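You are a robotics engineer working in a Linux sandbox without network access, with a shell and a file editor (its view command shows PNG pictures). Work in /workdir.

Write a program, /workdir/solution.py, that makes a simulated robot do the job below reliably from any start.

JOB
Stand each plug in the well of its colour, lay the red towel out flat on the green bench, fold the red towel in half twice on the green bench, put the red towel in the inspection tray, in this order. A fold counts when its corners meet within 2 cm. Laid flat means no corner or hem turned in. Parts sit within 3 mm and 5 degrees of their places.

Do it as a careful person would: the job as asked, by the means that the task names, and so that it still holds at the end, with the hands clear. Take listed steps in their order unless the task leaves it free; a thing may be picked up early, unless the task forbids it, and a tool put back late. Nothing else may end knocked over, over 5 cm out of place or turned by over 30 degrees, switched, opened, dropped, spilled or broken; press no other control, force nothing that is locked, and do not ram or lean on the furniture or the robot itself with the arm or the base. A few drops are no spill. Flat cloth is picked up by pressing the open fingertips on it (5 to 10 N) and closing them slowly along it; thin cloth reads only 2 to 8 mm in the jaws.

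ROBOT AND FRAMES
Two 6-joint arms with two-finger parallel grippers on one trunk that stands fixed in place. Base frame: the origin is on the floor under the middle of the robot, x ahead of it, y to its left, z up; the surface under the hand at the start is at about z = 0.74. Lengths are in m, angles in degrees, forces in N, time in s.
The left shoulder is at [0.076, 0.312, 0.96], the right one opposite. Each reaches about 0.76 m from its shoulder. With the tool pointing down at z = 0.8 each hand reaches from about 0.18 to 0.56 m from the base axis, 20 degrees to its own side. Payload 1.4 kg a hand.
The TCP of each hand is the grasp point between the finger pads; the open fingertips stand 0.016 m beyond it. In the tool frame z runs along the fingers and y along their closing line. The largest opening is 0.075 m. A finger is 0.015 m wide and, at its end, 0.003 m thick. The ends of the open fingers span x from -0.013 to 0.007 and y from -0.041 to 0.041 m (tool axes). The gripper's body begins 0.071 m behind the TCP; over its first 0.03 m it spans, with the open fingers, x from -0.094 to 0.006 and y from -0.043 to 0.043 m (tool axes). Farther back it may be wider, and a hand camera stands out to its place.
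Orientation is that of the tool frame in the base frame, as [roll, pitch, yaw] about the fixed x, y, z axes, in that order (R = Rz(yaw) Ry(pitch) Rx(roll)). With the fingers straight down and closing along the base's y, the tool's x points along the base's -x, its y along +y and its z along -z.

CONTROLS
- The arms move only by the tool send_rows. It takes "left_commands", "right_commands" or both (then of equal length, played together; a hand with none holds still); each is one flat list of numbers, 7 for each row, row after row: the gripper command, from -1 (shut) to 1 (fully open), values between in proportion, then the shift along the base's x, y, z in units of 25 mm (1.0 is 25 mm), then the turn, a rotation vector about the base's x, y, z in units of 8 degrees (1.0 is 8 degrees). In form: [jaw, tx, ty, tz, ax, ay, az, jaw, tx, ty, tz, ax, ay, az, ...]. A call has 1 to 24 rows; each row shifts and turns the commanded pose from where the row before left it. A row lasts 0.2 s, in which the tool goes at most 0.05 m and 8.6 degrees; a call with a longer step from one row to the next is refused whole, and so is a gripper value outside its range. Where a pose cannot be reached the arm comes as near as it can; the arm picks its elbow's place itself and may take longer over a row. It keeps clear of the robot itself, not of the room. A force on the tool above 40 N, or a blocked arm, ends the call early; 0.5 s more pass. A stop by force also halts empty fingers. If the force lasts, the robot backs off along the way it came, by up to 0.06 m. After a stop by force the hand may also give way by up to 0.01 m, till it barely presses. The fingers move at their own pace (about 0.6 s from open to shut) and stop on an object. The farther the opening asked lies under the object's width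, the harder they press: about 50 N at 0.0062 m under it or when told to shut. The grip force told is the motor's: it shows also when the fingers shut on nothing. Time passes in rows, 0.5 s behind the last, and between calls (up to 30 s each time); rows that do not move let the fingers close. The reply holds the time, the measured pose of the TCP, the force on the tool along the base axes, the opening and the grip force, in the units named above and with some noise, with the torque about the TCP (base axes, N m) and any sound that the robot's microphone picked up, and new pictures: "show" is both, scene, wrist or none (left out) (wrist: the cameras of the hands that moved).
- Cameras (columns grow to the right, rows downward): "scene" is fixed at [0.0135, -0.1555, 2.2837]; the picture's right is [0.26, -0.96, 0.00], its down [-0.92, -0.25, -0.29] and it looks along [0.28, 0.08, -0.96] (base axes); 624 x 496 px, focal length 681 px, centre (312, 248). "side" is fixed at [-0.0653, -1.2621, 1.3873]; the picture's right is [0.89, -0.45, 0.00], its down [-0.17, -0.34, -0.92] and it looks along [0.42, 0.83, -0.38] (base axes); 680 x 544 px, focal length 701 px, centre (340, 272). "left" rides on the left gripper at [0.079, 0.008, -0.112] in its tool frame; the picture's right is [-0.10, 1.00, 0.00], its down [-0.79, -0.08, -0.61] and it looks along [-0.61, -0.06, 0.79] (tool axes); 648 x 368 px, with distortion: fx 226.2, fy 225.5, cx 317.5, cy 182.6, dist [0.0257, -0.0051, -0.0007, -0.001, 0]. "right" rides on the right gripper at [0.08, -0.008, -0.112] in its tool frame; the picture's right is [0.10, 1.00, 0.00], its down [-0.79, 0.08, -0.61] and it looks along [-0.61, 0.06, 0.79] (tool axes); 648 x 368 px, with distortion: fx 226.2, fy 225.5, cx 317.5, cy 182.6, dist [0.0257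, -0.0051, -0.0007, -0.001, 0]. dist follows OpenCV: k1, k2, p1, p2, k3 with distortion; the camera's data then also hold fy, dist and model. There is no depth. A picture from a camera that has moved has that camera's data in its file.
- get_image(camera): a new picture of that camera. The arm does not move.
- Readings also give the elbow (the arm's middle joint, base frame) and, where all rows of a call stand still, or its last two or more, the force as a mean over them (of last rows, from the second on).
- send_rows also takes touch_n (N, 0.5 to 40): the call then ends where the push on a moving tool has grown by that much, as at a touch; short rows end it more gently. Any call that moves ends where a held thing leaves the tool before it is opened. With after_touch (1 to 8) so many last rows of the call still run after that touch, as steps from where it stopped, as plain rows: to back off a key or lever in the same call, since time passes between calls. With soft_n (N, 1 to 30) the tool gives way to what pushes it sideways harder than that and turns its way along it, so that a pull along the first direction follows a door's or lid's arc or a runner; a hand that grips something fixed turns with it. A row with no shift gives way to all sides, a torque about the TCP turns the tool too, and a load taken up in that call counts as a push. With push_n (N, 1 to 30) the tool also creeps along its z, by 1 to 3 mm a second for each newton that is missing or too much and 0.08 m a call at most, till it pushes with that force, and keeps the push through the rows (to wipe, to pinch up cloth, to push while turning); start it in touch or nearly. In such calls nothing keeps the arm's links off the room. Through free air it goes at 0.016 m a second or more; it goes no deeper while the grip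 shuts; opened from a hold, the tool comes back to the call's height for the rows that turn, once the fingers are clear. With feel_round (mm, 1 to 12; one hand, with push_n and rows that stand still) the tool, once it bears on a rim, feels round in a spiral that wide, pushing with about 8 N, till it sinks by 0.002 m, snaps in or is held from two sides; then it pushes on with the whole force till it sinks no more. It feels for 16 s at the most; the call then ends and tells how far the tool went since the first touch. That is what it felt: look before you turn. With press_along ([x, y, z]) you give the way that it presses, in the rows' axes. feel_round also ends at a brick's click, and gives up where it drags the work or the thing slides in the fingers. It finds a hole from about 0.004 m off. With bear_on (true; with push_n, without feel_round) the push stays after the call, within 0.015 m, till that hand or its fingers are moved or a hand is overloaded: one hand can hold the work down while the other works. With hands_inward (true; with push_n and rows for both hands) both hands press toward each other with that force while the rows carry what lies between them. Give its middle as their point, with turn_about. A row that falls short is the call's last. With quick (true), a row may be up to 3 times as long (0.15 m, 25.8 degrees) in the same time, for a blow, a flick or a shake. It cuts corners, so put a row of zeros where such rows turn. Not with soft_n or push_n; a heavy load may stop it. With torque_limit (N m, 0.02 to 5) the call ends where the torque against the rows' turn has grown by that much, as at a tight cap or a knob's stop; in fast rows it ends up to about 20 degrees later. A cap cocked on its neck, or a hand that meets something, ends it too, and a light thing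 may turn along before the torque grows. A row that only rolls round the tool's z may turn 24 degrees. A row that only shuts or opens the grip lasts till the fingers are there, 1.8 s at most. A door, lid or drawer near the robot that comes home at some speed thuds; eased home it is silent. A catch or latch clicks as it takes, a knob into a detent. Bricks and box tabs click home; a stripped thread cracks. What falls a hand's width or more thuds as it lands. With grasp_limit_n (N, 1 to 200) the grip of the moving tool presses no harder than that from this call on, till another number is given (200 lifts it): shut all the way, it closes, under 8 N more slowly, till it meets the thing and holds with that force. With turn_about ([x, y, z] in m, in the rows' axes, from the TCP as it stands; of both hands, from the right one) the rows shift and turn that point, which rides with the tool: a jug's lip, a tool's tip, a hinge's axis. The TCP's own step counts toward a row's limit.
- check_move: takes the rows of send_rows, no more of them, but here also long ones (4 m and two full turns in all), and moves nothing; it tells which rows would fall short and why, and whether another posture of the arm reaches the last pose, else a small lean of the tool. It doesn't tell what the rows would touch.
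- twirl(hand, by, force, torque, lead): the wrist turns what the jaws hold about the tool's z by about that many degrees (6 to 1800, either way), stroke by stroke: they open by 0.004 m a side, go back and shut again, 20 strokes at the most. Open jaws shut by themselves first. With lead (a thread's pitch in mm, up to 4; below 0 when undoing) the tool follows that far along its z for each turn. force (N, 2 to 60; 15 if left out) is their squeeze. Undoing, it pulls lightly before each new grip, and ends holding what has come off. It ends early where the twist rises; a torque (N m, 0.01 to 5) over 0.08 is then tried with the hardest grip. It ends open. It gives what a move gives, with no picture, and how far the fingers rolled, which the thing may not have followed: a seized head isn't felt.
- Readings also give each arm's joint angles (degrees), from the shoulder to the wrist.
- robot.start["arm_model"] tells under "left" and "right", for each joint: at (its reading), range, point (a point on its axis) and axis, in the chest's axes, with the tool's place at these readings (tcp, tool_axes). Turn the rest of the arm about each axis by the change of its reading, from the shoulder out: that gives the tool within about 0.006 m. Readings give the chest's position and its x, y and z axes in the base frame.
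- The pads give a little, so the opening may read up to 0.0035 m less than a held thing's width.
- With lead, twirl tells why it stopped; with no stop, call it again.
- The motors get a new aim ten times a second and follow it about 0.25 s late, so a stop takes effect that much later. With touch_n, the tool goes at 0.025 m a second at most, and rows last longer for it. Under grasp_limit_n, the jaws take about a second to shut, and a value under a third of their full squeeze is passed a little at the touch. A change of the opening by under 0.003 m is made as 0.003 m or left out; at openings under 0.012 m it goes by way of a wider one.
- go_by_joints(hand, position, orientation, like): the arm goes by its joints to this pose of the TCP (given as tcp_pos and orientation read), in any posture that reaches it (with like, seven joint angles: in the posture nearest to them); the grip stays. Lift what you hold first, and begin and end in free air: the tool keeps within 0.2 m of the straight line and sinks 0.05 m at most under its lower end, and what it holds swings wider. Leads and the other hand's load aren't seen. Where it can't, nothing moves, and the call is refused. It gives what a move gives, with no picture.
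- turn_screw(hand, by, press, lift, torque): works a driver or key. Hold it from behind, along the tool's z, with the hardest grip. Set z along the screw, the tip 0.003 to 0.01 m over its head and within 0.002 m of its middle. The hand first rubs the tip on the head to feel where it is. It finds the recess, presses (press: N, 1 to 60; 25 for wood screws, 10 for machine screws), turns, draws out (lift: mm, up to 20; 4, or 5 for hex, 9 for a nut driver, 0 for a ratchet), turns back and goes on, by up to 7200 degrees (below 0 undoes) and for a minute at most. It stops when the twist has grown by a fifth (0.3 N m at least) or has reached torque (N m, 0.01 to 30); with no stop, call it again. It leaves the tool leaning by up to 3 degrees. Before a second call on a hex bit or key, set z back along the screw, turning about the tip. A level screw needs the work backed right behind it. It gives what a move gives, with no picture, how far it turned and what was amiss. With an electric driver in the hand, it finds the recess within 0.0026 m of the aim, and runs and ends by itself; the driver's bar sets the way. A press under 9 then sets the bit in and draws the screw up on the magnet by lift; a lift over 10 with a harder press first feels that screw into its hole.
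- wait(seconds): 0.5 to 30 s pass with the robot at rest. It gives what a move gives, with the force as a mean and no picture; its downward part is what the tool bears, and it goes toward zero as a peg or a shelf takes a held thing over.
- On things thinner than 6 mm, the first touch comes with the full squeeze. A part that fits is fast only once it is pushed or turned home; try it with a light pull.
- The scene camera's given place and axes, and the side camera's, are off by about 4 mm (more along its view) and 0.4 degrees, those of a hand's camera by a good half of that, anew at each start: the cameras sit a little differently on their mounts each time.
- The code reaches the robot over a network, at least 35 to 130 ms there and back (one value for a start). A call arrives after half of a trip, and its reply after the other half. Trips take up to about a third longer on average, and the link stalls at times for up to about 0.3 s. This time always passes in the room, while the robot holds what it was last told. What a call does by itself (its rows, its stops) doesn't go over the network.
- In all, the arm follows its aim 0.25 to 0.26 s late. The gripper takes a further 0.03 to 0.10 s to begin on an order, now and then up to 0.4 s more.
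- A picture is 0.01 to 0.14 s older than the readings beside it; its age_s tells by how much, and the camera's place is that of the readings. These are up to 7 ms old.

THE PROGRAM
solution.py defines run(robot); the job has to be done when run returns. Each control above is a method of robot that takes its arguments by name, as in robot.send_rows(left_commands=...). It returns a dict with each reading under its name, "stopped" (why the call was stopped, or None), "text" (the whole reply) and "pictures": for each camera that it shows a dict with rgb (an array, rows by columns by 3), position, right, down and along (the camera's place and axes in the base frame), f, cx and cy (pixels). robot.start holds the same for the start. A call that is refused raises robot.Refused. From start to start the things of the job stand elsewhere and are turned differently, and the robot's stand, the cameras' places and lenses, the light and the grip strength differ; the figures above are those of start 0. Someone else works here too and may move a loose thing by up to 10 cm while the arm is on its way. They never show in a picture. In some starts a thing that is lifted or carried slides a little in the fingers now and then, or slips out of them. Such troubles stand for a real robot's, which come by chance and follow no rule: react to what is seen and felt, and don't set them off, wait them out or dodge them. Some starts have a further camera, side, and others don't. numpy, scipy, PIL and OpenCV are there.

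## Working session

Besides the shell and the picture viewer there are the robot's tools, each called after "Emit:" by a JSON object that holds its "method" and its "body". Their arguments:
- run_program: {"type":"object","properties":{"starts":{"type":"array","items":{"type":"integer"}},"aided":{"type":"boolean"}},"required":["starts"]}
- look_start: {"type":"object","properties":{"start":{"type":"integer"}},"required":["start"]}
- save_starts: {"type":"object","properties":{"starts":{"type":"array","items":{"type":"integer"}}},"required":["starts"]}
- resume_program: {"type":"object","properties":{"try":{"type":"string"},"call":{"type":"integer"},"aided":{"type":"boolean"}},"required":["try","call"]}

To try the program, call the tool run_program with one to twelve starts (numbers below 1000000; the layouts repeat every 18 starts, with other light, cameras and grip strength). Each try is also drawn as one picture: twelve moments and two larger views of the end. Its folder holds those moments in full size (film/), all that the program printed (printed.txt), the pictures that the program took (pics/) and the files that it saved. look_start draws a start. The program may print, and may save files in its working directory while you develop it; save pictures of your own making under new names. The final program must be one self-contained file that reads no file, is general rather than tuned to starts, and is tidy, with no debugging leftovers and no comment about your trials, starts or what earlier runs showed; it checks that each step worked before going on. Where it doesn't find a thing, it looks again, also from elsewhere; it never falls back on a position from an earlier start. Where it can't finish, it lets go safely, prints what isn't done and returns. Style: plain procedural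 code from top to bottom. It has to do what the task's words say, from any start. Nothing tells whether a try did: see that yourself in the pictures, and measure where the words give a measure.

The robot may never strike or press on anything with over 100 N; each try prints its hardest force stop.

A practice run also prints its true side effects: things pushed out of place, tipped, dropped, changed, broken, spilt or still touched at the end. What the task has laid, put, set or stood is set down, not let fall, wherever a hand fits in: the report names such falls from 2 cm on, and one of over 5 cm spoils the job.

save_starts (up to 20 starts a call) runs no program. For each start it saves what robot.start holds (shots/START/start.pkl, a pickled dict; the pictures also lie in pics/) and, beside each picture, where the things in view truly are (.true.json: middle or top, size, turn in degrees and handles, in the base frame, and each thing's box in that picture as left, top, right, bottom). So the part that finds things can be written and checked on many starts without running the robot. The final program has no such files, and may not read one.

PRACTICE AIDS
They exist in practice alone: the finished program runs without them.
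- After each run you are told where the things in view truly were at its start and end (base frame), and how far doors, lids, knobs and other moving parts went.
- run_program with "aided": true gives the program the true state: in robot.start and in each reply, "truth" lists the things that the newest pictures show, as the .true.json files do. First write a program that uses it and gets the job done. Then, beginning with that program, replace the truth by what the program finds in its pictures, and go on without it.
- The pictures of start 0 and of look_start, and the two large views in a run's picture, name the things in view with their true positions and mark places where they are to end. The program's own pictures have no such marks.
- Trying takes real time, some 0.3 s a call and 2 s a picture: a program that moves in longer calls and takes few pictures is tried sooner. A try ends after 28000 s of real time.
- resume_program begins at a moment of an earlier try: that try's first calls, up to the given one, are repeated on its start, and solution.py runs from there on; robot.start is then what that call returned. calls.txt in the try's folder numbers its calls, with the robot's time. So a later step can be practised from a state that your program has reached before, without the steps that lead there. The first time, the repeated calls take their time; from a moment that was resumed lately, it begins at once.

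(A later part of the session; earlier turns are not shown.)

```bash
cd /workdir; cat src/30_views.py src/40_motion.py
```

```text
# ---------------------------------------------------------------- pictures and the fixed things in them

def raw_view(picture):
    rgb = np.asarray(picture["rgb"], np.float32)
    return Record(rgb=rgb, place=np.array(picture["position"], float),
                  axes=np.stack([picture["right"], picture["down"], picture["along"]], 1).astype(float),
                  focal=np.array([picture["f"], picture.get("fy", picture["f"])]),
                  centre=np.array([picture["cx"], picture["cy"]]),
                  dist=np.array(picture.get("dist", np.zeros(5)), float))


def add_colours(view):
    """Take the colour cast out by the greys in the picture, and add maps of the colours that matter."""
    some = view.rgb[::4, ::4].reshape(-1, 3)
    some = some[(some.min(1) > 25) & (some.max(1) < 245)]
    shares = some / some.mean(1, keepdims=True)
    cast = np.ones(3)
    for width in (0.14, 0.09, 0.06):
        grey = length(shares - cast) < width
        cast = np.median(shares[grey], 0) if grey.sum() > 50 else cast
    view.rgb = (view.rgb / cast).astype(np.float32)
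    view.soft = cv2.GaussianBlur(view.rgb, (0, 0), 0.7)
    red, green, blue = np.moveaxis(view.soft, -1, 0)
    view.light = (red + green + blue) / 3
    total = 3 * view.light + 30
    view.bench = np.clip(np.minimum(green - red, 1.6 * (green - blue)) / total / 0.09, -0.3, 1.2)
    view.wood = np.clip(np.minimum(red - blue, 1.6 * (green - blue)) / total / 0.13, -0.3, 1.2)
    view.red = (red - green - np.abs(green - blue)) / total / 0.25
    view.shades = handle_shades(view)
    return view


def rectangle_edges(half, count):
    """Points on the sides of a rectangle about the origin, and the way inward at each."""
    points, inward = [], []
    for axis, sign in itertools.product((0, 1), (-1, 1)):
        n = max(4, int(count * half[1 - axis] / half.sum() / 2))
        side = np.zeros((n, 3))
        side[:, axis] = sign * half[axis]
        side[:, 1 - axis] = np.linspace(-0.94, 0.94, n) * half[1 - axis]
        points.append(side)
        inward.append(np.tile(-sign * np.eye(3)[axis], (n, 1)))
    return np.vstack(points), np.vstack(inward)


def bench_edges():
    points, inward = rectangle_edges(BENCH_HALF, 260)
    return Record(points=points - BENCH_BEVEL * EZ, inward=inward, colour="bench")


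def in_rack(rack, points):
    """From the frame of the wooden rack of wells (its middle and heading) to the bench frame."""
    return np.asarray(points, float) @ rotation(EZ * rack[2]).T + [rack[0], rack[1], 0.0]


def well_place(rack, colour):
    return in_rack(rack, WELLS_MIDDLE + (2.5 - COLOURS.index(colour)) * WELL_PITCH * EY)


def tray_height(job, points, margin=0.0):
    """How high the tray stands at these places, with its rim and its rack made wider by a margin."""
    local = ((at_height(points, 0.0) - at_height(job.rack, 0.0)) @ rotation(EZ * job.rack[2]))[..., :2]
    from_floor = np.abs(local - [TRAY_AHEAD, 0]).max(-1)
    high = (from_floor < TRAY_HALF + 0.008 + margin) | np.all(np.abs(local) < RACK_HALF + 0.008 + margin, -1)
    return np.where(from_floor < TRAY_HALF - margin, TRAY_FLOOR, high * RACK_TOP)


def rack_edges(rack):
    points, inward = rectangle_edges(RACK_HALF, 90)
    return Record(points=in_rack(rack, points + RACK_TOP * EZ), inward=inward @ rotation(EZ * rack[2]).T, colour="wood")


def well_edges(rack, colours):
    ring = np.array([direction(angle) for angle in np.arange(16) * np.pi / 8])
    points = [well_place(rack, c) + ring * (FOOT_RADIUS[c] + 0.0003) + (RACK_TOP - 0.0015) * EZ for c in colours]
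    return Record(points=np.reshape(points, (-1, 3)), inward=np.tile(ring, (len(colours), 1)), colour="well")


def edge_pixels(view, edges):
    """Which of the edge points are in view, their pixels, and the way inward in the picture."""
    pixels = project(view, edges.points)
    seen = in_picture(view, pixels, 3) & (unit(edges.points - view.place) @ view.axes[:, 2] > 0.45)
    along = project(view, edges.points + 0.001 * np.cross(edges.inward, EZ)) - pixels
    across = unit(along[:, ::-1] * [-1, 1])
    across *= np.sign(np.sum(across * (project(view, edges.points + 0.001 * edges.inward) - pixels), 1))[:, None]
    return np.flatnonzero(seen), pixels[seen], across[seen]


def find_edges(view, edges, span):
    """Search across each edge, span pixels either way. Returns the indices, pixels and normals of the finds."""
    index, pixels, across = edge_pixels(view, edges)
    if len(index) == 0:
        return index, pixels, across
    steps = np.arange(-span - 2, span + 2.1, 0.5)
    lines = pixels[:, None] + steps[None, :, None] * across[:, None]
    if edges.colour == "well":
        light = sample(view.light, lines)
        rise = (light[:, 8:] - light[:, :-8]) / (light[:, 8:] + 10) * (sample(view.wood, lines)[:, 8:] > 0.5) * 1.5
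    else:
        colour = sample(getattr(view, edges.colour), lines)
        rise = colour[:, 8:] - np.maximum(colour[:, :-8], 0)
    usable = in_picture(view, lines) & (sample(view.hidden, lines) < 0.5)
    rise = rise * (usable[:, 8:] & usable[:, :-8])
    best = np.argmax(rise - 0.1 * np.abs(steps[4:-4]) / max(span, 4), 1)
    rows = np.arange(len(best))
    found = rise[rows, best] > 0.4
    near = best[:, None] + np.arange(9)
    slope = length(np.gradient(sample(view.soft, lines), axis=1))[rows[:, None], near]
    weight = np.maximum(slope - 0.5 * slope.max(1, keepdims=True), 0) + 1e-9
    offset = (weight * steps[near]).sum(1) / weight.sum(1)
    return index[found], (pixels + offset[:, None] * across)[found], across[found]


def fit_edges(view_of, edges_of, doubt, spans, start=None):
    """Fit parameters (expected to be zero within the covariance doubt) so that model edges meet those in a picture.
    Returns them, their new covariance, and how many points agree."""
    values = np.zeros(len(doubt)) if start is None else start
    whiten = np.linalg.cholesky(np.linalg.inv(doubt)).T
    for span in spans:
        finds = [find_edges(view_of(values), edges, span) if span < 6 or edges.colour != "well" else None
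                 for edges in edges_of(values)]
        scale = max(0.6, span / 7)

        def misses(trial):
            view = view_of(trial)
            return np.concatenate([np.sum((project(view, edges.points[find[0]]) - find[1]) * find[2], 1)
                                   for edges, find in zip(edges_of(trial), finds) if find is not None])

        for _ in range(5):
            miss = misses(values)
            slopes = np.stack([(misses(values + 1e-5 * step) - miss) / 1e-5 for step in np.eye(len(values))], 1)
            weight = 1 / (1 + (miss / scale) ** 2) / (2 * scale)
            system = np.vstack([slopes * weight[:, None], whiten])
            values = values - np.linalg.lstsq(system, np.r_[miss * weight, whiten @ values], rcond=None)[0]
    return values, np.linalg.inv(system.T @ system), int(np.sum(np.abs(misses(values)) < 1.0))


def find_bench(job):
    """Set the bench frame from the scene camera, and correct that camera by the bench's known shape."""
    view = add_colours(raw_view(job.robot.get_image(camera="scene")["pictures"]["scene"]))
    view.hidden = np.zeros_like(view.light)
    parts = blobs(grown(shrunk(view.bench > 0.5, 1), 1))
    if not parts:
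        return False
    green = sum(part for part in parts if part.sum() > 0.02 * parts[0].sum()) > 0
    middle, short, long, yaw = bounding_rectangle(on_plane(view, np.argwhere(green)[:, ::-1], BENCH_Z))
    if max(abs(short - 2 * BENCH_HALF[0]), abs(long - 2 * BENCH_HALF[1])) > 0.08:
        return False
    yaw += np.pi * (direction(yaw)[:2] @ middle < 0)

    def from_bench(change):
        origin, frame = at_height(middle + change[:2], BENCH_Z), rotation(EZ * (yaw + change[2]))
        moved = nudged(view, change[3:])
        moved.place, moved.axes = (moved.place - origin) @ frame, frame.T @ moved.axes
        return moved

    doubt = np.diag(np.array([0.03, 0.03, 0.05, 0.004, 0.004, 0.012, 0.006, 0.006, 0.006]) ** 2)
    change, _, agreeing = fit_edges(from_bench, lambda _: [bench_edges()], doubt, (16, 8, 4, 2.5))
    job.origin, job.frame = at_height(middle + change[:2], BENCH_Z), rotation(EZ * (yaw + change[2]))
    job.scene = from_bench(change)
    return agreeing > 90


def scene_view(job, reply=None):
    picture = (reply or job.robot.get_image(camera="scene"))["pictures"]["scene"]
    view = add_colours(raw_view(picture))
    view.place, view.axes = job.scene.place, job.scene.axes
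    view.hidden = (arm_mask(job, view, "left") | arm_mask(job, view, "right") | stand_mask(job, view)).astype(np.float32)
    dev_view(job, "scene", view, picture)  #DEV
    return view


def rack_likeness(view, rack):
    """How well the view shows wood on the rack, neither wood nor bench in the tray, and bench round the two."""
    def mean(image, points):
        pixels = project(view, in_rack(rack, points))
        seen = sample(view.hidden, pixels) < 0.5
        return np.sum(np.clip(sample(image, pixels), 0, 1) * seen) / max(seen.sum(), 1)

    grid = np.stack(np.meshgrid(*[np.linspace(-0.9, 0.9, 12)] * 2), -1).reshape(-1, 2)
    ring = rectangle_edges(np.array([0.19, 0.145]), 60)[0] + (TRAY_AHEAD - RACK_HALF[0]) * EX
    return (mean(view.wood, at_height(grid * RACK_HALF, RACK_TOP)) + mean(view.bench, ring)
            - mean(np.maximum(view.wood, view.bench), at_height(grid * TRAY_HALF + [TRAY_AHEAD, 0], TRAY_FLOOR)))


def find_rack(view):
    """Middle and heading of the wooden rack of wells, which lies across the near end of the tray; or None.
    A part of it may be hidden."""
    wood = top_view(view, view.wood, RACK_TOP) > 0.55
    wood &= np.all(np.abs(map_points()[..., :2]) < BENCH_HALF, -1)
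    guesses = []
    for part in blobs(shrunk(grown(wood, 2), 2))[:4]:
        middle, *sides, yaw = bounding_rectangle(map_place(np.argwhere(part)))
        for quarter, flush in itertools.product(range(4), itertools.product((-1, 0, 1), repeat=2)):
            spare, turn = RACK_HALF - np.roll(sides, quarter) / 2, yaw + quarter * np.pi / 2
            if spare.min() > -0.012 and part.sum() * CELL ** 2 > 0.004:
                guesses.append(np.r_[middle + rotation(EZ * turn)[:2, :2] @ (flush * spare), turn])
    if not guesses:
        return None
    guess = max(guesses, key=lambda rack: rack_likeness(view, rack))
    change, _, agreeing = fit_edges(lambda _: view, lambda change: [rack_edges(guess + change)],
                                    np.diag([0.01, 0.01, 0.08]) ** 2, (5, 3, 2))
    return guess + change if agreeing > 28 and rack_likeness(view, guess + change) > 0.65 else None


# ---------------------------------------------------------------- moving

def finger_corners(opening, side):
    """Corners of a hull round one finger, in the tool frame."""
    levels = ((TIP, -0.010, 0.003), (-0.064, -0.094, 0.027))
    return np.array([[x, side * (opening / 2 + y), z] for z, back, thick in levels
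                     for x in (back, 0.006) for y in (0.0, thick)])


def arm_balls(job, hand, q, opening=FULL_OPEN):
    """Middles and radii of balls that cover the hand and the arm, in the bench frame."""
    place, axes, (shoulder, elbow, wrist, cuff) = chain(hand, q)
    half = opening / 2
    tool = np.array([[-0.002, side * (half + 0.002), 0.008, 0.009] for side in (-1, 1)]
                    + [[-0.018, side * (half + 0.006), -0.022, 0.022] for side in (-1, 1)]
                    + [[x, side * (half + 0.010), -0.056, 0.020] for side in (-1, 1) for x in (-0.008, -0.044, -0.078)]
                    + [[-0.044, 0, -0.085, 0.056], [-0.044, 0, -0.140, 0.036], [0.030, 0, -0.125, 0.020],
                       [0.085, 0, -0.117, 0.028]])
    motor = cuff + 0.055 * unit(np.cross(cuff - wrist, np.cross(EZ, direction(q[0]))))
    links = [motor, cuff, (cuff + wrist) / 2, *np.linspace(wrist, elbow, 6), *np.linspace(elbow, shoulder, 5)[1:]]
    middles = np.vstack([place + tool[:, :3] @ axes.T, links])
    return (middles - job.origin) @ job.frame, np.r_[tool[:, 3], 0.04, 0.045, 0.06, [0.045] * 5, 0.06, [0.045] * 4]


def arm_mask(job, view, hand):
    """The pixels of a view that an arm may cover."""
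    mask = np.zeros(view.light.shape, np.uint8)
    for middle, radius in zip(*arm_balls(job, hand, read_joints(job, hand), job.reply[hand + "_grip_width"])):
        depth = (middle - view.place) @ view.axes[:, 2]
        if depth > 0.4 * length(middle - view.place):
            size = view.focal[0] * (1.15 * radius + 0.015) * length(middle - view.place) / depth ** 2
            cv2.circle(mask, tuple(np.round(project(view, middle)).astype(int).tolist()), int(size), 1, -1)
    return mask > 0


def stand_mask(job, view):
    """The pixels of a view that the slab under the arms covers."""
    return shape_mask(view, (np.array(list(itertools.product(*np.transpose(SLAB)))) - job.origin) @ job.frame)


def box_distance(points, low, high):
    return length(np.maximum(np.maximum(low - points, points - high), 0))


def leaflet_distance(job, points):
    if job.leaflet is None:
        return np.ones(np.shape(points)[:-1])
    local = (points - job.leaflet.foot) @ job.leaflet.axes
    return box_distance(local, [0, -job.leaflet.half, -0.2], [0.3, job.leaflet.half, 0.315])


def fixed_distance(job, points):
    """Distance of points from the robot's own stand, from the leaflet and from the row of plugs once it is complete."""
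    in_base = points @ job.frame.T + job.origin
    distances = [box_distance(in_base, *SLAB), box_distance(in_base, *POST), leaflet_distance(job, points)]
    if len(job.seated) == len(COLOURS):
        distances.append(box_distance((points - in_rack(job.rack, WELLS_MIDDLE)) @ rotation(EZ * job.rack[2]), *PLUG_ROW))
    return np.min(distances, 0)


def arm_gap(balls, others):
    return (length(balls[0][:, None] - others[0]) - balls[1][:, None] - others[1]).min()


def room(job, hand, q, opening=FULL_OPEN, other=None):
    """Least gap between this arm and the stand, the leaflet and the other arm."""
    middles, radii = arm_balls(job, hand, q, opening)
    gap = (fixed_distance(job, middles) - radii)[:-2].min()
    return gap if other is None else min(gap, arm_gap((middles, radii), other))


def other_hand(hand):
    return HANDS[1 - HANDS.index(hand)]


def is_holding(job, hand):
    return job.arms[hand].least_width > 0


def other_balls(job, hand):
    return arm_balls(job, other_hand(hand), read_joints(job, other_hand(hand)))


def send(job, rows, **options):
    """Play rows (by hand) in calls of 24 at most, until one is stopped."""
    count = len(next(iter(rows.values())))
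    show = options.pop("show", None)
    for first in range(0, count, 24):
        commands = {hand + "_commands": np.ravel(steps[first:first + 24]).tolist() for hand, steps in rows.items()}
        last = {"show": show} if show and first + 24 >= count else {}
        job.reply = job.robot.send_rows(**commands, **options, **last)
        for hand in HANDS:
            if job.reply[hand + "_grip_width"] < job.arms[hand].least_width:
                job.arms[hand].least_width = -1.0
                raise Slipped(hand)
        if job.reply["stopped"]:
            return False
    return True


def jaw(job, hand):
    return float(np.clip(2 * job.arms[hand].opening / FULL_OPEN - 1, -1, 1))


def follow(job, paths, speed=0.15, rest=0, **options):
    """Lead hands through poses of the motors (base frame) in straight lines, in step with each other."""
    rows = {hand: [] for hand in paths}
    here = {hand: read_pose(job.reply, hand) for hand in paths}
    for goals in zip(*paths.values()):
        goals = dict(zip(paths, goals))
        steps = {hand: np.r_[(goals[hand][0] - here[hand][0]) / 0.025,
                             np.degrees(rotation_vector(goals[hand][1] @ here[hand][1].T)) / 8] for hand in paths}
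        count = max(1, *(int(np.ceil(max(length(step[:3]) / (8 * speed), length(step[3:]) / min(1.0, 8 * speed))))
                         for step in steps.values()))
        for hand in paths:
            rows[hand] += [[jaw(job, hand), *steps[hand] / count]] * count
        here = goals
    for hand in paths:
        rows[hand] += [[jaw(job, hand), 0, 0, 0, 0, 0, 0]] * rest
    return send(job, rows, **options)


def move(job, paths, **options):
    """Lead hands through true poses (bench frame) in straight lines."""
    return follow(job, {hand: [chain(hand, motor_joints(job, hand, np.asarray(place, float), axes))[:2]
                               for place, axes in path] for hand, path in paths.items()}, **options)


def shift(job, hand, by, **options):
    place, axes = read_pose(job.reply, hand)
    return follow(job, {hand: [(place + job.frame @ by, axes)]}, **options)


def set_jaws(job, hands, opening, rows=1, **options):
    """Open or shut the jaws of one hand or of several, over so many rows."""
    steps = {}
    for hand in [hands] if isinstance(hands, str) else hands:
        before = 2 * job.reply[hand + "_grip_width"] / FULL_OPEN - 1
        job.arms[hand].opening, job.arms[hand].least_width = opening, -1.0
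        steps[hand] = [[value, 0, 0, 0, 0, 0, 0] for value in np.linspace(min(before, 1), jaw(job, hand), rows + 1)[1:]]
    return send(job, steps, **options)


def joint_path(job, hand, goal, height):
    """Joint angles from here to the goal with the fingertips at least so high, clear of everything; or None."""
    here, other = read_joints(job, hand), other_balls(job, hand)
    opening = job.reply[hand + "_grip_width"]

    def raised(q, by):
        place, axes, _ = chain(hand, q)
        return joints_for(hand, place + by * EZ, axes)

    def tip_height(q):
        return chain(hand, q)[0][2] - TIP - job.origin[2]

    wanted = min(0.015, room(job, hand, here, opening, other) - 0.003, room(job, hand, goal, opening, other) - 0.003)
    lowest = min(height, tip_height(here), tip_height(goal)) - 0.01
    folded = lambda q: np.r_[q[0], FOLDED[1:5], q[5]]
    for stops in ([], [raised((here + goal) / 2, 0.05)], [raised(here, 0.06), raised(goal, 0.06)],
                  [raised(here, 0.14), raised(goal, 0.14)], [folded((here + goal) / 2)], [folded(here), folded(goal)]):
        stops = [here, *stops, goal]
        path = []
        for a, b in zip(stops, stops[1:]):
            turn = np.degrees(max(np.abs(b - a).max(), length(rotation_vector(chain(hand, b)[1] @ chain(hand, a)[1].T))))
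            path += list(np.linspace(a, b, 2 + int(max(turn / 7.5, length(chain(hand, b)[0] - chain(hand, a)[0]) / 0.036)))[1:])
        if all(slack(q) > min(0, slack(here)) and tip_height(q) > lowest and room(job, hand, q, opening, other) > wanted
               for q in path):
            return path
    return None


def swing(job, hand, goal, height=0.10, **options):
    """Go through free air to these joint angles."""
    path = joint_path(job, hand, goal, height)
    tight = path is None or min(arm_gap(arm_balls(job, hand, q), other_balls(job, hand)) for q in path) < 0.05
    if tight and not is_holding(job, other_hand(hand)):
        park(job, other_hand(hand), away=True)
        path = joint_path(job, hand, goal, height)
    if path is None:
        raise Trouble("the %s arm has no clear way" % hand)
    return follow(job, {hand: [chain(hand, q)[:2] for q in path]}, **{"speed": 0.22, **options})


def travel(job, hand, place, axes, height=0.10, **options):
    """Go to a pose by way of free air: up, across and down."""
    here, held = pose(job, hand)
    if here[2] - TIP < height - 0.01:
        move(job, {hand: [(at_height(here, height + TIP), held)]})
    if place[2] - TIP >= height - 0.01:
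        return swing(job, hand, motor_joints(job, hand, place, axes), height, **options)
    swing(job, hand, motor_joints(job, hand, at_height(place, height + TIP), axes), height)
    return move(job, {hand: [(place, axes)]}, **options)


FOLDED = np.radians([0, -28, 118, 82, 0, 0])


def covered_share(job, hand, q, points):
    """The share of these points that the arm would hide from the scene camera."""
    middles, radii = arm_balls(job, hand, q)
    sights = unit(points - job.scene.place)
    off = length(np.cross(sights[:, None], middles - job.scene.place))
    return np.mean(np.any(off < 1.15 * radii + 0.02, 1))


def park(job, hand, keep_in_view=None, away=False):
    """Fold the arm out of the way of the other one, or out of the scene camera's sight of some points."""
    here = read_joints(job, hand)
    if keep_in_view is not None and covered_share(job, hand, here, keep_in_view) == 0:
        return
    outward = 1 if hand == "left" else -1
    choices = [np.r_[np.radians(turn) * outward, FOLDED[1:]] for turn in ([75] if away else range(-60, 136, 15))]
    cost = lambda q: abs(q[0] - here[0]) + (0 if away else 300 * covered_share(job, hand, q, keep_in_view))
    place, axes = pose(job, hand)
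    if place[2] < 0.10:
        move(job, {hand: [(at_height(place, 0.11), axes)]})
    for q in sorted(choices, key=cost):
        path = joint_path(job, hand, q, 0.10)
        if path is not None:
            follow(job, {hand: [chain(hand, step)[:2] for step in path]}, speed=0.22)
            return
```

```bash
cd /workdir; cat src/70_cloth_moves.py src/72_outline.py
```

```text
# ---------------------------------------------------------------- handling cloth

def wrapped(angle):
    return (angle + np.pi) % (2 * np.pi) - np.pi


def tip(job, hand):
    place, axes = pose(job, hand)
    return place + TIP * axes[:, 2]


def tool_yaw(axes):
    return heading(axes[:, 1]) - np.pi / 2


def ground_place(point, axes):
    """Where the TCP is when the lowest part of the fingertips is at this point."""
    return point - axes @ [np.interp(axes[2, 0], [-0.15, 0.15], [0.006, -0.010]), 0, TIP]


def elbow_is_bent(q, axes):
    """A straight arm reads forces badly; the less the hand leans, the more easily it can bend the elbow by leaning."""
    return np.degrees(q[2]) > np.interp(-axes[2, 2], [0.3, 0.75, 1.0], [34, 48, 58])


def pinch_holds(job, around, hand, spots, leans=(0, 12, 24, 36, 46, 54, -15, -30)):
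    """Ways for a hand to pinch cloth, the best first. Each spot gives a point, the heading that the jaws close along,
    their opening and a cost."""
    holds = []
    for spot, side in itertools.product(spots, (-90, 90)):
        yaw, ways = spot.closing + np.radians(side), []
        for lean in leans:
            axes = tool_axes(yaw, np.radians(lean))
            place = ground_place(spot.point + 0.003 * EZ, axes)
            cost = pose_cost(job, around, hand, place, axes) + (lean / 18) ** 2 + spot.cost
            cost += 5 * (not elbow_is_bent(motor_joints(job, hand, place + 0.03 * EZ, axes), axes))
            ways.append(Record(**{**vars(spot), "cost": cost}, hand=hand, yaw=yaw, axes=axes))
        holds.append(min(ways, key=lambda way: way.cost))
    return sorted((hold for hold in holds if hold.cost < np.inf), key=lambda hold: hold.cost)


def corner_holds(job, around, hand, corner, top_only=False):
    """Ways to pinch the very tip of a corner: one finger pins it, the other sweeps it up from the bench.
    With both fingers on the cloth, they take its top layer only."""
    spots = []
    for turn in np.radians([0, -22, 22, -45, 45]):
        closing = direction(heading(corner.inward) + turn)
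        middle = 0.012 * corner.inward + 0.015 * closing if top_only else 0.023 * corner.inward + (0.007 * abs(turn) - 0.015) * closing
        spots.append(Record(point=corner.tip + middle, closing=heading(closing), opening=0.030, cost=(turn / 0.6) ** 2, corner=corner,
                            creep=0.6 * closing, dip=0.0 if top_only else 0.04))
    return pinch_holds(job, around, hand, spots)


def press(job, poses, push):
    """Bring the fingertips of one hand or of both from close above to these poses, and press them down."""
    above = {hand: [(place + 0.02 * EZ, axes)] for hand, (place, axes) in poses.items()}
    move(job, above, speed=0.08, rest=1)
    for hand in poses:
        settle(job, hand, *above[hand][0])
    move(job, {hand: [(place + 0.001 * EZ, axes)] for hand, (place, axes) in poses.items()}, speed=0.04, touch_n=TOUCH)
    send(job, {hand: [[jaw(job, hand), 0, 0, 0, 0, 0, 0]] * 4 for hand in poses}, push_n=push, press_along=[0, 0, -1])


def pinch(job, poses, push, creep=np.zeros(3)):
    """Press the open fingertips on the cloth and close them slowly along it; the hand creeps with them
    by so much for each unit that they close. True if each hand has some."""
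    press(job, poses, push)
    pressed = {hand: (pose(job, hand)[0] - poses[hand][0]) * 1000 for hand in poses}  #DEV
    for _ in range(4):
        widths = np.r_[np.arange(max(job.reply[hand + "_grip_width"] for hand in poses), 0.008, -0.006), 0, 0]
        rows = [[2 * width / FULL_OPEN - 1, *job.frame @ creep * -closed / 0.025, 0, 0, 0]
                for width, closed in zip(widths[1:], np.diff(widths))]
        if send(job, {hand: rows for hand in poses}, push_n=push, press_along=[0, 0, -1]):
            break
    set_jaws(job, list(poses), 0.0, grasp_limit_n=40)
    [state(job, hand, "pinched", pressed[hand], (pose(job, hand)[0] - poses[hand][0]) * 1000) for hand in poses]  #DEV
    move(job, {hand: [(pose(job, hand)[0] + 0.015 * EZ, pose(job, hand)[1])] for hand in poses}, speed=0.05, rest=1)
    return all([has_cloth(job, hand) for hand in poses])


def take_corner(job, hold, leeway=0.04):
    """Look at the place of a hold from close by, as it may have moved (by the leeway at most), and pinch it; after
    a miss, a little farther in. The hand dips so that its outer finger keeps to the bench."""
    hand, corner, offset = hold.hand, Record(**vars(hold.corner)), hold.point - hold.corner.tip
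    axes = rotation(np.cross(direction(hold.closing), EZ) * hold.dip) @ hold.axes
    for attempt, farther in enumerate((0.0, 0.003, 0.008, 0.015)):
        place = ground_place(corner.tip + offset + farther * corner.inward, axes)
        job.arms[hand].opening = hold.opening + farther / 2
        travel(job, hand, place + 0.07 * EZ, axes, height=0.06 if attempt else 0.10, rest=1)
        view = hand_view(job, hand)
        moved = corner_shift(view, corner)
        note("corner moved", moved)  #DEV
        if moved is None or length(moved) > leeway + 0.01 * (attempt > 0):
            return False
        corner.tip = corner.tip + moved
        if pinch(job, {hand: (place + moved - at_height(drift(job, hand, view), 0.0), axes)}, 8, hold.creep):
            hold.point = corner.tip + offset + farther * corner.inward
            return True
    return False


def has_cloth(job, hand):
    held = job.reply[hand + "_grip_width"] > CLOTH_LEAST
    job.arms[hand].least_width = CLOTH_LEAST / 2 if held else -1.0
    return held


def eased(job, hand, point, axes):
    """The pose with the fingertips at this point, leant from these axes no more than the arm's reach asks; or None."""
    across = np.cross(direction(heading(point - arm_base(job, hand))), EZ)
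    leans = [across * lean for lean in range(-72, 125, 4)] + [job.frame[1] * lean for lean in range(4, 45, 4)]
    for lean in sorted(leans, key=length):
        leant = rotation(np.radians(lean)) @ axes
        q = motor_joints(job, hand, point - TIP * leant[:, 2], leant)
        if slack(q) > 4 and elbow_is_bent(q, leant) and room(job, hand, q, 0.01) > 0.008:
            return point - TIP * leant[:, 2], leant
    return None


def upright(job, hand, point, yaw=None):
    """A key for tip_paths: the fingers point down at this point, and are turned as near to a yaw as the wrist allows."""
    out = heading(point - arm_base(job, hand))
    return np.asarray(point, float), tool_axes(out if yaw is None else out + np.clip(wrapped(yaw - out), -1.9, 1.9))


def arms_meet(job, joints):
    """Whether two arms with shut jaws come too close while they go in step through these joint angles."""
    return len(joints) == 2 and any(arm_gap(*(arm_balls(job, hand, q, 0.01) for hand, q in zip(joints, qs))) < 0.003
                                    for qs in zip(*joints.values()))


def tip_paths(job, keys, starts=None):
    """Poses that lead the fingertips of hands in step and in straight lines through keys (a point and the wanted axes);
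    None if that cannot be done."""
    stops = {}
    for hand in keys:
        poses = [starts[hand] if starts else pose(job, hand)] + [eased(job, hand, *key) for key in keys[hand]]
        if any(stop is None for stop in poses):
            return None
        stops[hand] = np.array([np.r_[place + TIP * axes[:, 2], motor_joints(job, hand, place, axes)] for place, axes in poses])
    if arms_meet(job, {hand: rows[1:, 3:] for hand, rows in stops.items()}):
        return None
    spans = np.max([np.maximum(length(steps[:, :3]) / 0.029, np.abs(steps[:, 3:]).max(1) / 0.13)
                    for steps in (np.diff(rows, axis=0) for rows in stops.values())], 0)
    paths = {hand: [eased(job, hand, row[:3], true_pose(job, hand, row[3:])[1])
                    for a, b, span in zip(rows, rows[1:], spans) for row in np.linspace(a, b, 2 + int(span))[1:]]
             for hand, rows in stops.items()}
    if any(step is None for path in paths.values() for step in path):
        return None
    return None if arms_meet(job, {hand: [motor_joints(job, hand, *step) for step in paths[hand]] for hand in paths}) else paths


def lead(job, keys, **options):
    paths = tip_paths(job, keys)
    if paths is None:
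        raise Trouble("the towel cannot be led that way")
    return move(job, paths, **options)


def let_go(job, hands=HANDS):
    """Lower what the hands hold to the bench, open the jaws gently and rise clear of the cloth."""
    for hand in hands:
        if is_holding(job, hand) and tip(job, hand)[2] > 0.06:
            go_vertically(job, hand, 0.05)
    set_jaws(job, hands, 0.03, rows=3)
    for hand in hands:
        if tip(job, hand)[2] < 0.09:
            go_vertically(job, hand, 0.10)


def go_vertically(job, hand, height):
    place, axes = pose(job, hand)
    goal = at_height(tip(job, hand), height)
    move(job, tip_paths(job, {hand: [(goal, axes)]}) or {hand: [(goal - TIP * axes[:, 2], axes)]}, speed=0.08)


# ---------------------------------------------------------------- the towel's outline

def towel_in(view, z=0.004):
    """What a view shows of the towel: the places that it covers, its outline (anticlockwise), middle and area; or None."""
    red = (top_view(view, view.red, z) > 0.5) & (top_view(view, view.hidden, z) < 0.5)
    parts = blobs(grown(shrunk(grown(red, 1), 2), 1))
    if not parts or parts[0].sum() * CELL ** 2 < 0.002:
        return None
    covered = ndimage.binary_fill_holes(parts[0])
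    points = at_height(map_place(np.argwhere(covered)), 0.0)
    border = cv2.findContours(covered.astype(np.uint8), cv2.RETR_EXTERNAL, cv2.CHAIN_APPROX_NONE)[0][0][:, 0, ::-1]
    return Record(points=points, outline=at_height(map_place(border), 0.0), middle=points.mean(0), area=len(points) * CELL ** 2)


def corner_near(towel, end):
    """A tip of the outline, the way inward from it, and the angle that the towel fills round it."""
    near = towel.points[length(towel.points - end) < 0.045]
    return Record(tip=end, inward=unit(near.mean(0) - end), angle=2 * len(near) * CELL ** 2 / 0.045 ** 2)


def outermost(towel, outward):
    out = towel.outline @ outward
    end = towel.outline[np.argmax(out)]
    return corner_near(towel, towel.outline[(out > out.max() - 0.002) & (length(towel.outline - end) < 0.01)].mean(0))


def corner_shift(view, corner):
    """How far from its known place a close view shows a corner; None if it doesn't show it."""
    steps = np.arange(-0.05, 0.05, 0.001)
    points = corner.tip + at_height(np.stack(np.meshgrid(steps, steps), -1), 0.003)
    pixels = project(view, points)
    red = shrunk((sample(view.red, pixels) > 0.5) & (sample(view.hidden, pixels) < 0.5) & in_picture(view, pixels), 1)
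    offsets = at_height(points[red] - corner.tip, 0.0)
    if len(offsets) < 100:
        return None
    out = -offsets @ corner.inward - 0.25 * np.abs(offsets @ np.cross(EZ, corner.inward))
    moved = offsets[out > out.max() - 0.002].mean(0)
    return moved - 0.001 * corner.inward if length(moved) < 0.04 else None


def outline_corners(towel):
    """The tips of the outline, anticlockwise."""
    corners = []
    for corner in sorted((outermost(towel, direction(angle)) for angle in np.radians(np.arange(0, 360, 15))), key=lambda corner: corner.angle):
        if all(length(corner.tip - other.tip) > 0.035 for other in corners):
            corners.append(corner)
    return sorted(corners, key=lambda corner: heading(corner.tip - towel.middle))


def hems(towel):
    """Pairs of tips that may be the two ends of one side of the towel, with the towel on the left of the way from
    the first to the second; the likeliest first. The far one is best: it trailed when the towel was laid out."""
    found = []
    for first, second in itertools.permutations(outline_corners(towel), 2):
        span, along = length(second.tip - first.tip), unit(second.tip - first.tip)
        beyond = np.max((towel.outline - first.tip) @ np.cross(along, EZ))
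        chord = np.linspace(first.tip, second.tip, 12)
        wavy = length(chord[:, None] - towel.outline).min(1).max()
        if 0.24 < span < 0.38 and beyond < 0.035 and wavy < 0.045:
            blunt = sum((max(np.degrees(corner.angle) - 105, 0) / 15) ** 2 + (max(75 - np.degrees(corner.angle), 0) / 30) ** 2
                        for corner in (first, second))
            short = (max(TOWEL_SIDE - 0.015 - span, 0) / 0.03) ** 2
            found.append(Record(cost=blunt + short + (max(beyond, wavy) / 0.025) ** 2 + 1.5 * (1 - along[1]), ends=(first, second)))
    return sorted(found, key=lambda hem: hem.cost)


def four_corners(towel):
    """The corners (anticlockwise) of a towel that lies about as a rectangle. Beside its tip, each has the place where
    the lines of its two sides meet."""
    middle, short, long, yaw = bounding_rectangle(towel.outline)
    offsets, lines = towel.outline - at_height(middle, 0.0), []
    for side in range(4):
        out, along = direction(yaw + side * np.pi / 2), direction(yaw + (side + 1) * np.pi / 2)
        near = (np.abs(offsets @ along) < 0.38 * (long, short)[side % 2]) & (offsets @ out > 0)
        slope, reach = np.polyfit(offsets[near] @ along, offsets[near] @ out + CELL / 2, 1) if near.sum() > 4 else (0.0, 0.0)
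        lines.append(np.r_[(out - slope * along)[:2], reach])
    corners = []
    for side in range(4):
        pair, outward = np.array([lines[side - 1], lines[side]]), direction(yaw + (side - 0.5) * np.pi / 2)
        meeting = at_height(middle + np.linalg.lstsq(pair[:, :2], pair[:, 2], rcond=None)[0], 0.0)
        corners.append(Record(tip=outermost(towel, outward).tip, inward=-outward, meeting=meeting))
    return corners


def shape_of(towel):
    """The lengths of the four sides, and by how much each corner falls short."""
    corners = four_corners(towel)
    meetings = np.array([corner.meeting for corner in corners])
    return length(np.roll(meetings, -1, 0) - meetings), np.array([(corner.tip - corner.meeting) @ corner.inward for corner in corners])
```

```bash
cd /workdir; cat src/74_spread.py src/76_fold.py
```

```text
# ---------------------------------------------------------------- spreading the towel

def between_arms(job):
    return (arm_base(job, "left") + arm_base(job, "right")) / 2


def lay_lane(job, span):
    """The far and the near end of the free way along which a towel of this width is laid out."""
    y = np.clip(between_arms(job)[1], job.rack[1] + TRAY_HALF + 0.055 + span / 2, BENCH_HALF[1] - 0.04 - span / 2)
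    xs = np.arange(-BENCH_HALF[0] + 0.035, 0.08, 0.005)
    lines = np.stack(np.meshgrid(xs, y + np.linspace(-0.5, 0.5, 5) * span, 0.07, indexing="ij"), -1).reshape(len(xs), -1, 3)
    gaps = fixed_distance(job, lines).min(1)
    return np.array([xs[gaps > 0.03][-1], y, 0.0]), np.array([xs[gaps > 0.048][0], y, 0.0])


def lay_stops(job, plan, span):
    """The way of the middle between two hands that hang the towel up and lay it out toward the robot.
    Held by a hem it is as deep as it is wide; held across, the wider it is the less deep."""
    depth = plan.depth or min(TOWEL_SIDE - 0.008, 0.12 / span)
    far, near = lay_lane(job, span)
    near[0] += 0.04 * (depth < 0.2)
    far[0] = min(far[0], near[0] + max(depth + 0.06, 0.32))
    down = max(near[0] + 0.03, far[0] - 0.06 - 1.2 * depth)
    return np.array([[x, near[1], z] for x, z in ((far[0], depth + 0.04), (far[0], depth + 0.008), (far[0] - 0.05, depth - 0.022),
                                                 (down, 0.045), (near[0], 0.022), (near[0], 0.006))])


def hang_keys(job, plan):
    """Keys that lift the towel from two holds and bring it to the start of its way, stretched all along."""
    left, right = (hold.point for hold in plan.holds)
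    span, line = length((left - right)[:2]), heading(left - right)
    turn, start, end = wrapped(np.pi / 2 - line), (left + right) / 2, lay_stops(job, plan, span)[0]
    keys = {}
    for hold, side in zip(plan.holds, (0.5, -0.5)):
        keys[hold.hand] = [(at_height(hold.point, 0.04), hold.axes)]
        for share in np.linspace(0, 1, 2 + int(abs(turn) / 0.25)):
            middle = at_height(start + share * (end - start), np.interp(share, [0, 0.5], [0.12 if plan.depth is None else end[2], end[2]]))
            keys[hold.hand].append(upright(job, hold.hand, middle + side * span * direction(line + share * turn),
                                           plan.yaws[hold.hand] - (1 - share) * turn))
    return keys


def lay_keys(job, plan, span):
    return {hand: [upright(job, hand, middle + side * span * EY, plan.yaws[hand]) for middle in lay_stops(job, plan, span)[1:]]
            for hand, side in zip(HANDS, (0.5, -0.5))}


def draw_taut(job):
    """Move the hands apart until the cloth between them pulls. Returns the span at which it is just straight."""
    for step in range(20):
        line = unit(tip(job, "left") - tip(job, "right"))
        send(job, {hand: [[-1, *job.frame @ line * side * 0.1, 0, 0, 0]] * 2 + [[-1, 0, 0, 0, 0, 0, 0]] * 2 for hand, side in zip(HANDS, (1, -1))})
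        pulls = [-side * np.array(job.reply[hand + "_force"]) @ job.frame @ line for hand, side in zip(HANDS, (1, -1))]
        if min(pulls) > 4:
            break
    note("  taut", step, length(tip(job, "left") - tip(job, "right")), np.array(pulls))  #DEV
    return length(tip(job, "left") - tip(job, "right")) - 0.004


def lay_out(job, plan):
    """Lift the towel by the two holds of a plan and lay it out. The hands keep hold."""
    lead(job, hang_keys(job, plan), speed=0.12, rest=1)
    keys = lay_keys(job, plan, draw_taut(job))
    side_shot(job); towel_truth(job, "hanging")  #DEV
    lead(job, keys, speed=0.10, rest=1)
    side_shot(job); towel_truth(job, "laid"); note("  tips", tip(job, "left"), tip(job, "right"))  #DEV


def plan_lay(job, choices, inside=None, depth=None):
    """The best pair of holds (from a list of left and right ones) to lay the towel out by, and the yaws that they
    then take; or None. The corners of a hem are turned to face the side on which a point inside the towel lies."""
    plans, middle = [], lay_lane(job, 0.3)[1] + 0.15 * EX
    for holds in choices:
        line, span = heading(holds[0].point - holds[1].point), length(holds[0].point - holds[1].point)
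        turn, yaws, cost = wrapped(np.pi / 2 - line), {}, 0.0
        for hold, side in zip(holds, (0.5, -0.5)):
            yaws[hold.hand] = hold.yaw + turn
            if inside is not None:
                across = line + np.pi / 2 * np.sign(wrapped(heading(inside - hold.point) - line))
                yaws[hold.hand] += 0.8 * wrapped(across - hold.closing)
            possible = tool_yaw(upright(job, hold.hand, middle + side * span * EY, yaws[hold.hand])[1])
            cost += hold.cost + 4 * abs(wrapped(possible - yaws[hold.hand]))
        plans.append(Record(cost=cost + turn ** 2, holds=holds, yaws=yaws, span=span, depth=depth))
    for plan in sorted(plans, key=lambda plan: plan.cost)[:12]:
        starts = {hold.hand: (ground_place(hold.point, hold.axes), hold.axes) for hold in plan.holds}
        hang, lay = hang_keys(job, plan), lay_keys(job, plan, plan.span)
        if tip_paths(job, {hand: hang[hand] + lay[hand] for hand in HANDS}, starts):
            return plan
    return None


def plan_hem(job, towel, hem):
    around = surroundings(job)
    return plan_lay(job, [holds for ends in (hem.ends, hem.ends[::-1]) for holds in itertools.product(
        *(corner_holds(job, around, hand, end)[:4] for hand, end in zip(HANDS, ends)))], towel.middle)


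def take_and_lay(job, plan, leeway=0.04):
    if all(take_corner(job, hold, leeway) for hold in plan.holds):
        lay_out(job, plan)


def plan_beside(job, kept, corner, inside=None):
    """Plan to lay the towel out by a hold that one hand keeps and by a corner for the other hand."""
    axes = pose(job, kept.hand)[1]
    now = Record(hand=kept.hand, point=tip(job, kept.hand), axes=axes, yaw=tool_yaw(axes), cost=0.0,
                 closing=kept.closing + tool_yaw(axes) - kept.yaw)
    holds = corner_holds(job, surroundings(job), other_hand(kept.hand), corner, top_only=inside is not None)[:6]
    return plan_lay(job, [(now, hold) if kept.hand == "left" else (hold, now) for hold in holds], inside)


def drag_keys(job, hand, hanging):
    """Keys to hang the towel up from one hand and draw it out along the bench toward that hand's side."""
    start, way = (job.rack[1] + 0.21, 1) if hand == "left" else (min(arm_base(job, "left")[1], 0.38), -1)
    travel = min(hanging, start - job.rack[1] - 0.15) if hand == "right" else hanging
    stops = ((0.0, hanging + 0.05), (0.0, hanging), (travel - 0.07, hanging - travel + 0.08), (travel + 0.02, hanging - travel + 0.05))
    return [upright(job, hand, np.array([-0.16, start + way * gone, height])) for gone, height in stops]


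def plan_drag(job, towel):
    """The best hold to hang the towel up from one hand, or None."""
    around, holds = surroundings(job), []
    for hand in HANDS:
        keys = drag_keys(job, hand, LONGEST_HANG)
        if all(eased(job, hand, *key) for key in keys):
            effort = 5 * length(keys[0][0] - arm_base(job, hand)) + 20 * keys[-1][0][2]
            holds += [Record(**{**vars(hold), "cost": hold.cost + 1.5 * corner.angle + effort})
                      for corner in outline_corners(towel) for hold in corner_holds(job, around, hand, corner)[:1]]
    return min(holds, key=lambda hold: hold.cost, default=None)


def drag_out(job, hold):
    """Draw the towel out from one hand: its trailing end is then a corner. Returns a plan to take that too, or None."""
    hanging, plan = LONGEST_HANG, None
    for _ in range(2):
        keys, here = drag_keys(job, hold.hand, hanging), tip(job, hold.hand)
        lead(job, {hold.hand: [(here + 0.10 * EZ, pose(job, hold.hand)[1]), upright(job, hold.hand, at_height(here, hanging - 0.05)), keys[0]]}, rest=4)
        lead(job, {hold.hand: keys[1:]}, speed=0.12, rest=1)
        towel = towel_in(scene_view(job))
        towel_truth(job, "dragged")  #DEV
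        if towel is None:
            return None
        end = outermost(towel, unit(at_height(keys[0][0] - keys[-1][0], 0.0)))
        plan, hanging = plan_beside(job, hold, end), length(end.tip - tip(job, hold.hand))
        note("  end", end.tip, hanging, plan and plan.cost)  #DEV
        if hanging > LONGEST_HANG - 0.05 or (plan and plan.cost < 6):
            break
    return plan


def lay_by_ends(job, hold):
    """From any hold, find two corners next to each other and lay the towel out by them. The end that trails from
    one hand is a corner; what trails from that one and the first hold is a corner next to it."""
    first, second = HANDS.index(hold.hand), HANDS.index(other_hand(hold.hand))
    park(job, HANDS[second], away=True)
    plan = take_corner(job, hold) and drag_out(job, hold)
    if not (plan and take_corner(job, plan.holds[second])):
        return
    lay_out(job, plan)
    let_go(job, [hold.hand])
    park(job, hold.hand, lay_lane(job, 0.4)[1] + np.array([[x, y, 0] for x in (0.1, 0.2, 0.3) for y in (-0.12, 0, 0.12)]))
    towel = towel_in(scene_view(job))
    plan = towel and plan_beside(job, plan.holds[second], outermost(towel, EX), towel.middle)
    if plan and take_corner(job, plan.holds[first]):
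        lay_out(job, plan)


def move_towel_aside(job):
    """Lift the towel off whatever it may hide, and set it down elsewhere. Returns where it lay, or None."""
    towel = towel_in(look_at_bench(job))
    hold = towel and plan_drag(job, towel)
    if not hold:
        return None
    spots = [np.array([x, y, 0.0]) for x in (-0.22, -0.08) for y in np.arange(-0.02, 0.37, 0.04)]
    ways = [[upright(job, hold.hand, at_height(spot, height)) for height in (LONGEST_HANG, 0.25, 0.05)]
            for spot in sorted(spots, key=lambda spot: -min(length(spot - towel.middle), 0.3))]
    keys = next((way for way in ways if all(eased(job, hold.hand, *key) for key in way)), None)
    park(job, other_hand(hold.hand), away=True)
    try:
        if keys and take_corner(job, hold):
            lead(job, {hold.hand: [(at_height(hold.point, 0.12), hold.axes),
                                   upright(job, hold.hand, at_height(towel.middle, LONGEST_HANG))] + keys}, speed=0.12)
    except Slipped:
        pass
    let_go(job)
    return towel.middle


# ---------------------------------------------------------------- folding the towel

TUNE = Record(push=5, shift1=0.006, shift2=0.008, open1=0.060, open2=0.070, inset=0.014, deep=0.030, rise=0.085)


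def side_middles(towel):
    corners = four_corners(towel)
    return [Record(tip=(a.meeting + b.meeting) / 2, inward=unit(np.cross(EZ, b.meeting - a.meeting)), span=length(b.meeting - a.meeting))
            for a, b in zip(corners, corners[1:] + corners[:1])]


def pleat_holds(job, around, hand, point, closing, opening):
    """Ways to pinch up a pleat across a line through a point, with all leans that will do."""
    spot = Record(point=point, closing=heading(closing), opening=opening, cost=0.0)
    return [hold for lean in (0, 12, 24, 36, 46, 54, -15, -30) for hold in pinch_holds(job, around, hand, [spot], [lean])]


def carry_keys(holds, way, stops, span=0.0):
    """Keys that lift a pleat to the first stop's height, turn it square to a way, and lead its middle through the stops."""
    turned = rotation(EZ * wrapped(2 * (heading(way) - holds[0].closing)) / 2)
    middle = np.mean([hold.point for hold in holds], 0)
    return {hold.hand: [(at_height(hold.point, 0.04), hold.axes), (at_height(hold.point, stops[0][2]), hold.axes)]
            + [(stop + turned @ unit(hold.point - middle) * span / 2, turned @ hold.axes) for stop in stops] for hold in holds}


def fold_stops(way, end, pleat):
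    """The way of a ridge from which the towel hangs in half: it is drawn along the bench as it comes down."""
    depth, total = (TOWEL_SIDE - pleat) / 2, 0.25
    stops = ((0.0, depth + 0.04), (0.0, depth + 0.015), (0.05, depth - 0.015), (total - 0.04, 0.04), (total, 0.022), (total, 0.010))
    return [at_height(end + (gone - total) * way, z) for gone, z in stops]


def best_carry(job, choices, way, routes):
    """The best plan from choices of holds and from routes (lists of stops), each of which is worse than the one before."""
    plans = []
    for holds, (rank, stops) in itertools.product(choices, enumerate(routes)):
        keys = carry_keys(holds, way, stops, length(holds[0].point - holds[-1].point))
        strain = sum(ramp(reach(job, hand, point - TIP * axes[:, 2], axes), 6, -30) for hand in keys for point, axes in keys[hand][1::2])
        plans.append(Record(cost=sum(hold.cost for hold in holds) + rank + 6 * strain, holds=holds, way=way, stops=stops, keys=keys))
    return next((plan for plan in sorted(plans, key=lambda plan: plan.cost)[:40] if tip_paths(
        job, plan.keys, {hold.hand: (ground_place(hold.point, hold.axes), hold.axes) for hold in plan.holds})), None)


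def plan_first_fold(job, towel):
    """Both hands lift the towel at the middles of its left and its right side, and lay it down toward the robot."""
    around, near = surroundings(job), lay_lane(job, TOWEL_SIDE)[1]
    sides = sorted(side_middles(towel), key=lambda side: side.inward[1])[::3]
    ahead = unit(np.cross(sides[0].tip - sides[1].tip, EZ))
    choices = itertools.product(*(pleat_holds(job, around, hand, side.tip + TUNE.inset * side.inward + TUNE.shift1 * ahead, ahead, TUNE.open1)
                                  for hand, side in zip(HANDS, sides)))
    return best_carry(job, choices, -EX, [fold_stops(-EX, near + more * EX, TUNE.open1) for more in (0.04, 0.02, 0.06)])


def plan_second_fold(job, towel):
    """One hand lifts the half towel at its middle, and lays it down toward the tray."""
    around, entry = surroundings(job), in_rack(job.rack, [TRAY_AHEAD, TRAY_HALF + 0.07, 0.0])
    sides = sorted(side_middles(towel), key=lambda side: side.inward[1])[::3]
    along = unit(sides[0].tip - sides[1].tip)
    choices = [[hold] for hand in HANDS
               for hold in pleat_holds(job, around, hand, (sides[0].tip + sides[1].tip) / 2 + TUNE.shift2 * along, along, TUNE.open2)]
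    return best_carry(job, choices, -EY, [fold_stops(-EY, entry + more, TUNE.open2) for more in
                                          np.array([[0, 0, 0], [-0.04, 0, 0], [-0.04, 0.06, 0], [-0.08, 0, 0], [-0.08, 0.12, 0]])])


def plan_tray(job, towel):
    """One hand takes the folded edge that faces the tray, and draws the towel in over the rim."""
    around, side = surroundings(job), max(side_middles(towel), key=lambda side: side.inward[1])
    way, depth = rotation(EZ * job.rack[2]) @ -EY, 2 * (towel.middle - side.tip) @ side.inward
    end = in_rack(job.rack, [TRAY_AHEAD, 0.0, 0.0]) + (depth / 2 - TUNE.deep) * way
    stops = [at_height(end - back * way, z) for back, z in ((0.22, TUNE.rise), (0.10, TUNE.rise), (0.03, 0.045), (0.0, 0.028), (0.0, 0.018))]
    choices = [[hold] for hand in HANDS for hold in pleat_holds(job, around, hand, side.tip + (TUNE.deep - 0.022) * side.inward, side.inward, 0.044)]
    for hold, in choices:
        hold.creep = 0.5 * side.inward
    return best_carry(job, choices, way, [stops])


def carry(job, plan, least_width):
    """Pinch the pleat of a plan and, if it is thick enough to be all the layers, lead it through the plan's stops."""
    poses = {}
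    for hold in plan.holds:
        place = ground_place(hold.point, hold.axes)
        job.arms[hold.hand].opening = hold.opening
        travel(job, hold.hand, place + 0.06 * EZ, hold.axes, rest=1)
        poses[hold.hand] = place - at_height(drift(job, hold.hand, hand_view(job, hold.hand)), 0.0), hold.axes
    if not pinch(job, poses, TUNE.push, getattr(plan.holds[0], "creep", np.zeros(3))):
        return False
    if min(job.reply[hand + "_grip_width"] for hand in poses) < least_width:
        note("THIN")  #DEV
    for hold in plan.holds:
        hold.point = tip(job, hold.hand)
    lead(job, {hand: keys[:2] for hand, keys in carry_keys(plan.holds, plan.way, plan.stops).items()}, speed=0.08, rest=1)
    keys = carry_keys(plan.holds, plan.way, plan.stops, draw_taut(job) if len(poses) == 2 else 0.0)
    lead(job, {hand: keys[hand][2:3] for hand in keys}, speed=0.08, rest=5)
    side_shot(job); towel_truth(job, "hanging")  #DEV
    lead(job, {hand: keys[hand][3:] for hand in keys}, speed=0.08, rest=1)
    side_shot(job); towel_truth(job, "laid")  #DEV
    return True
```

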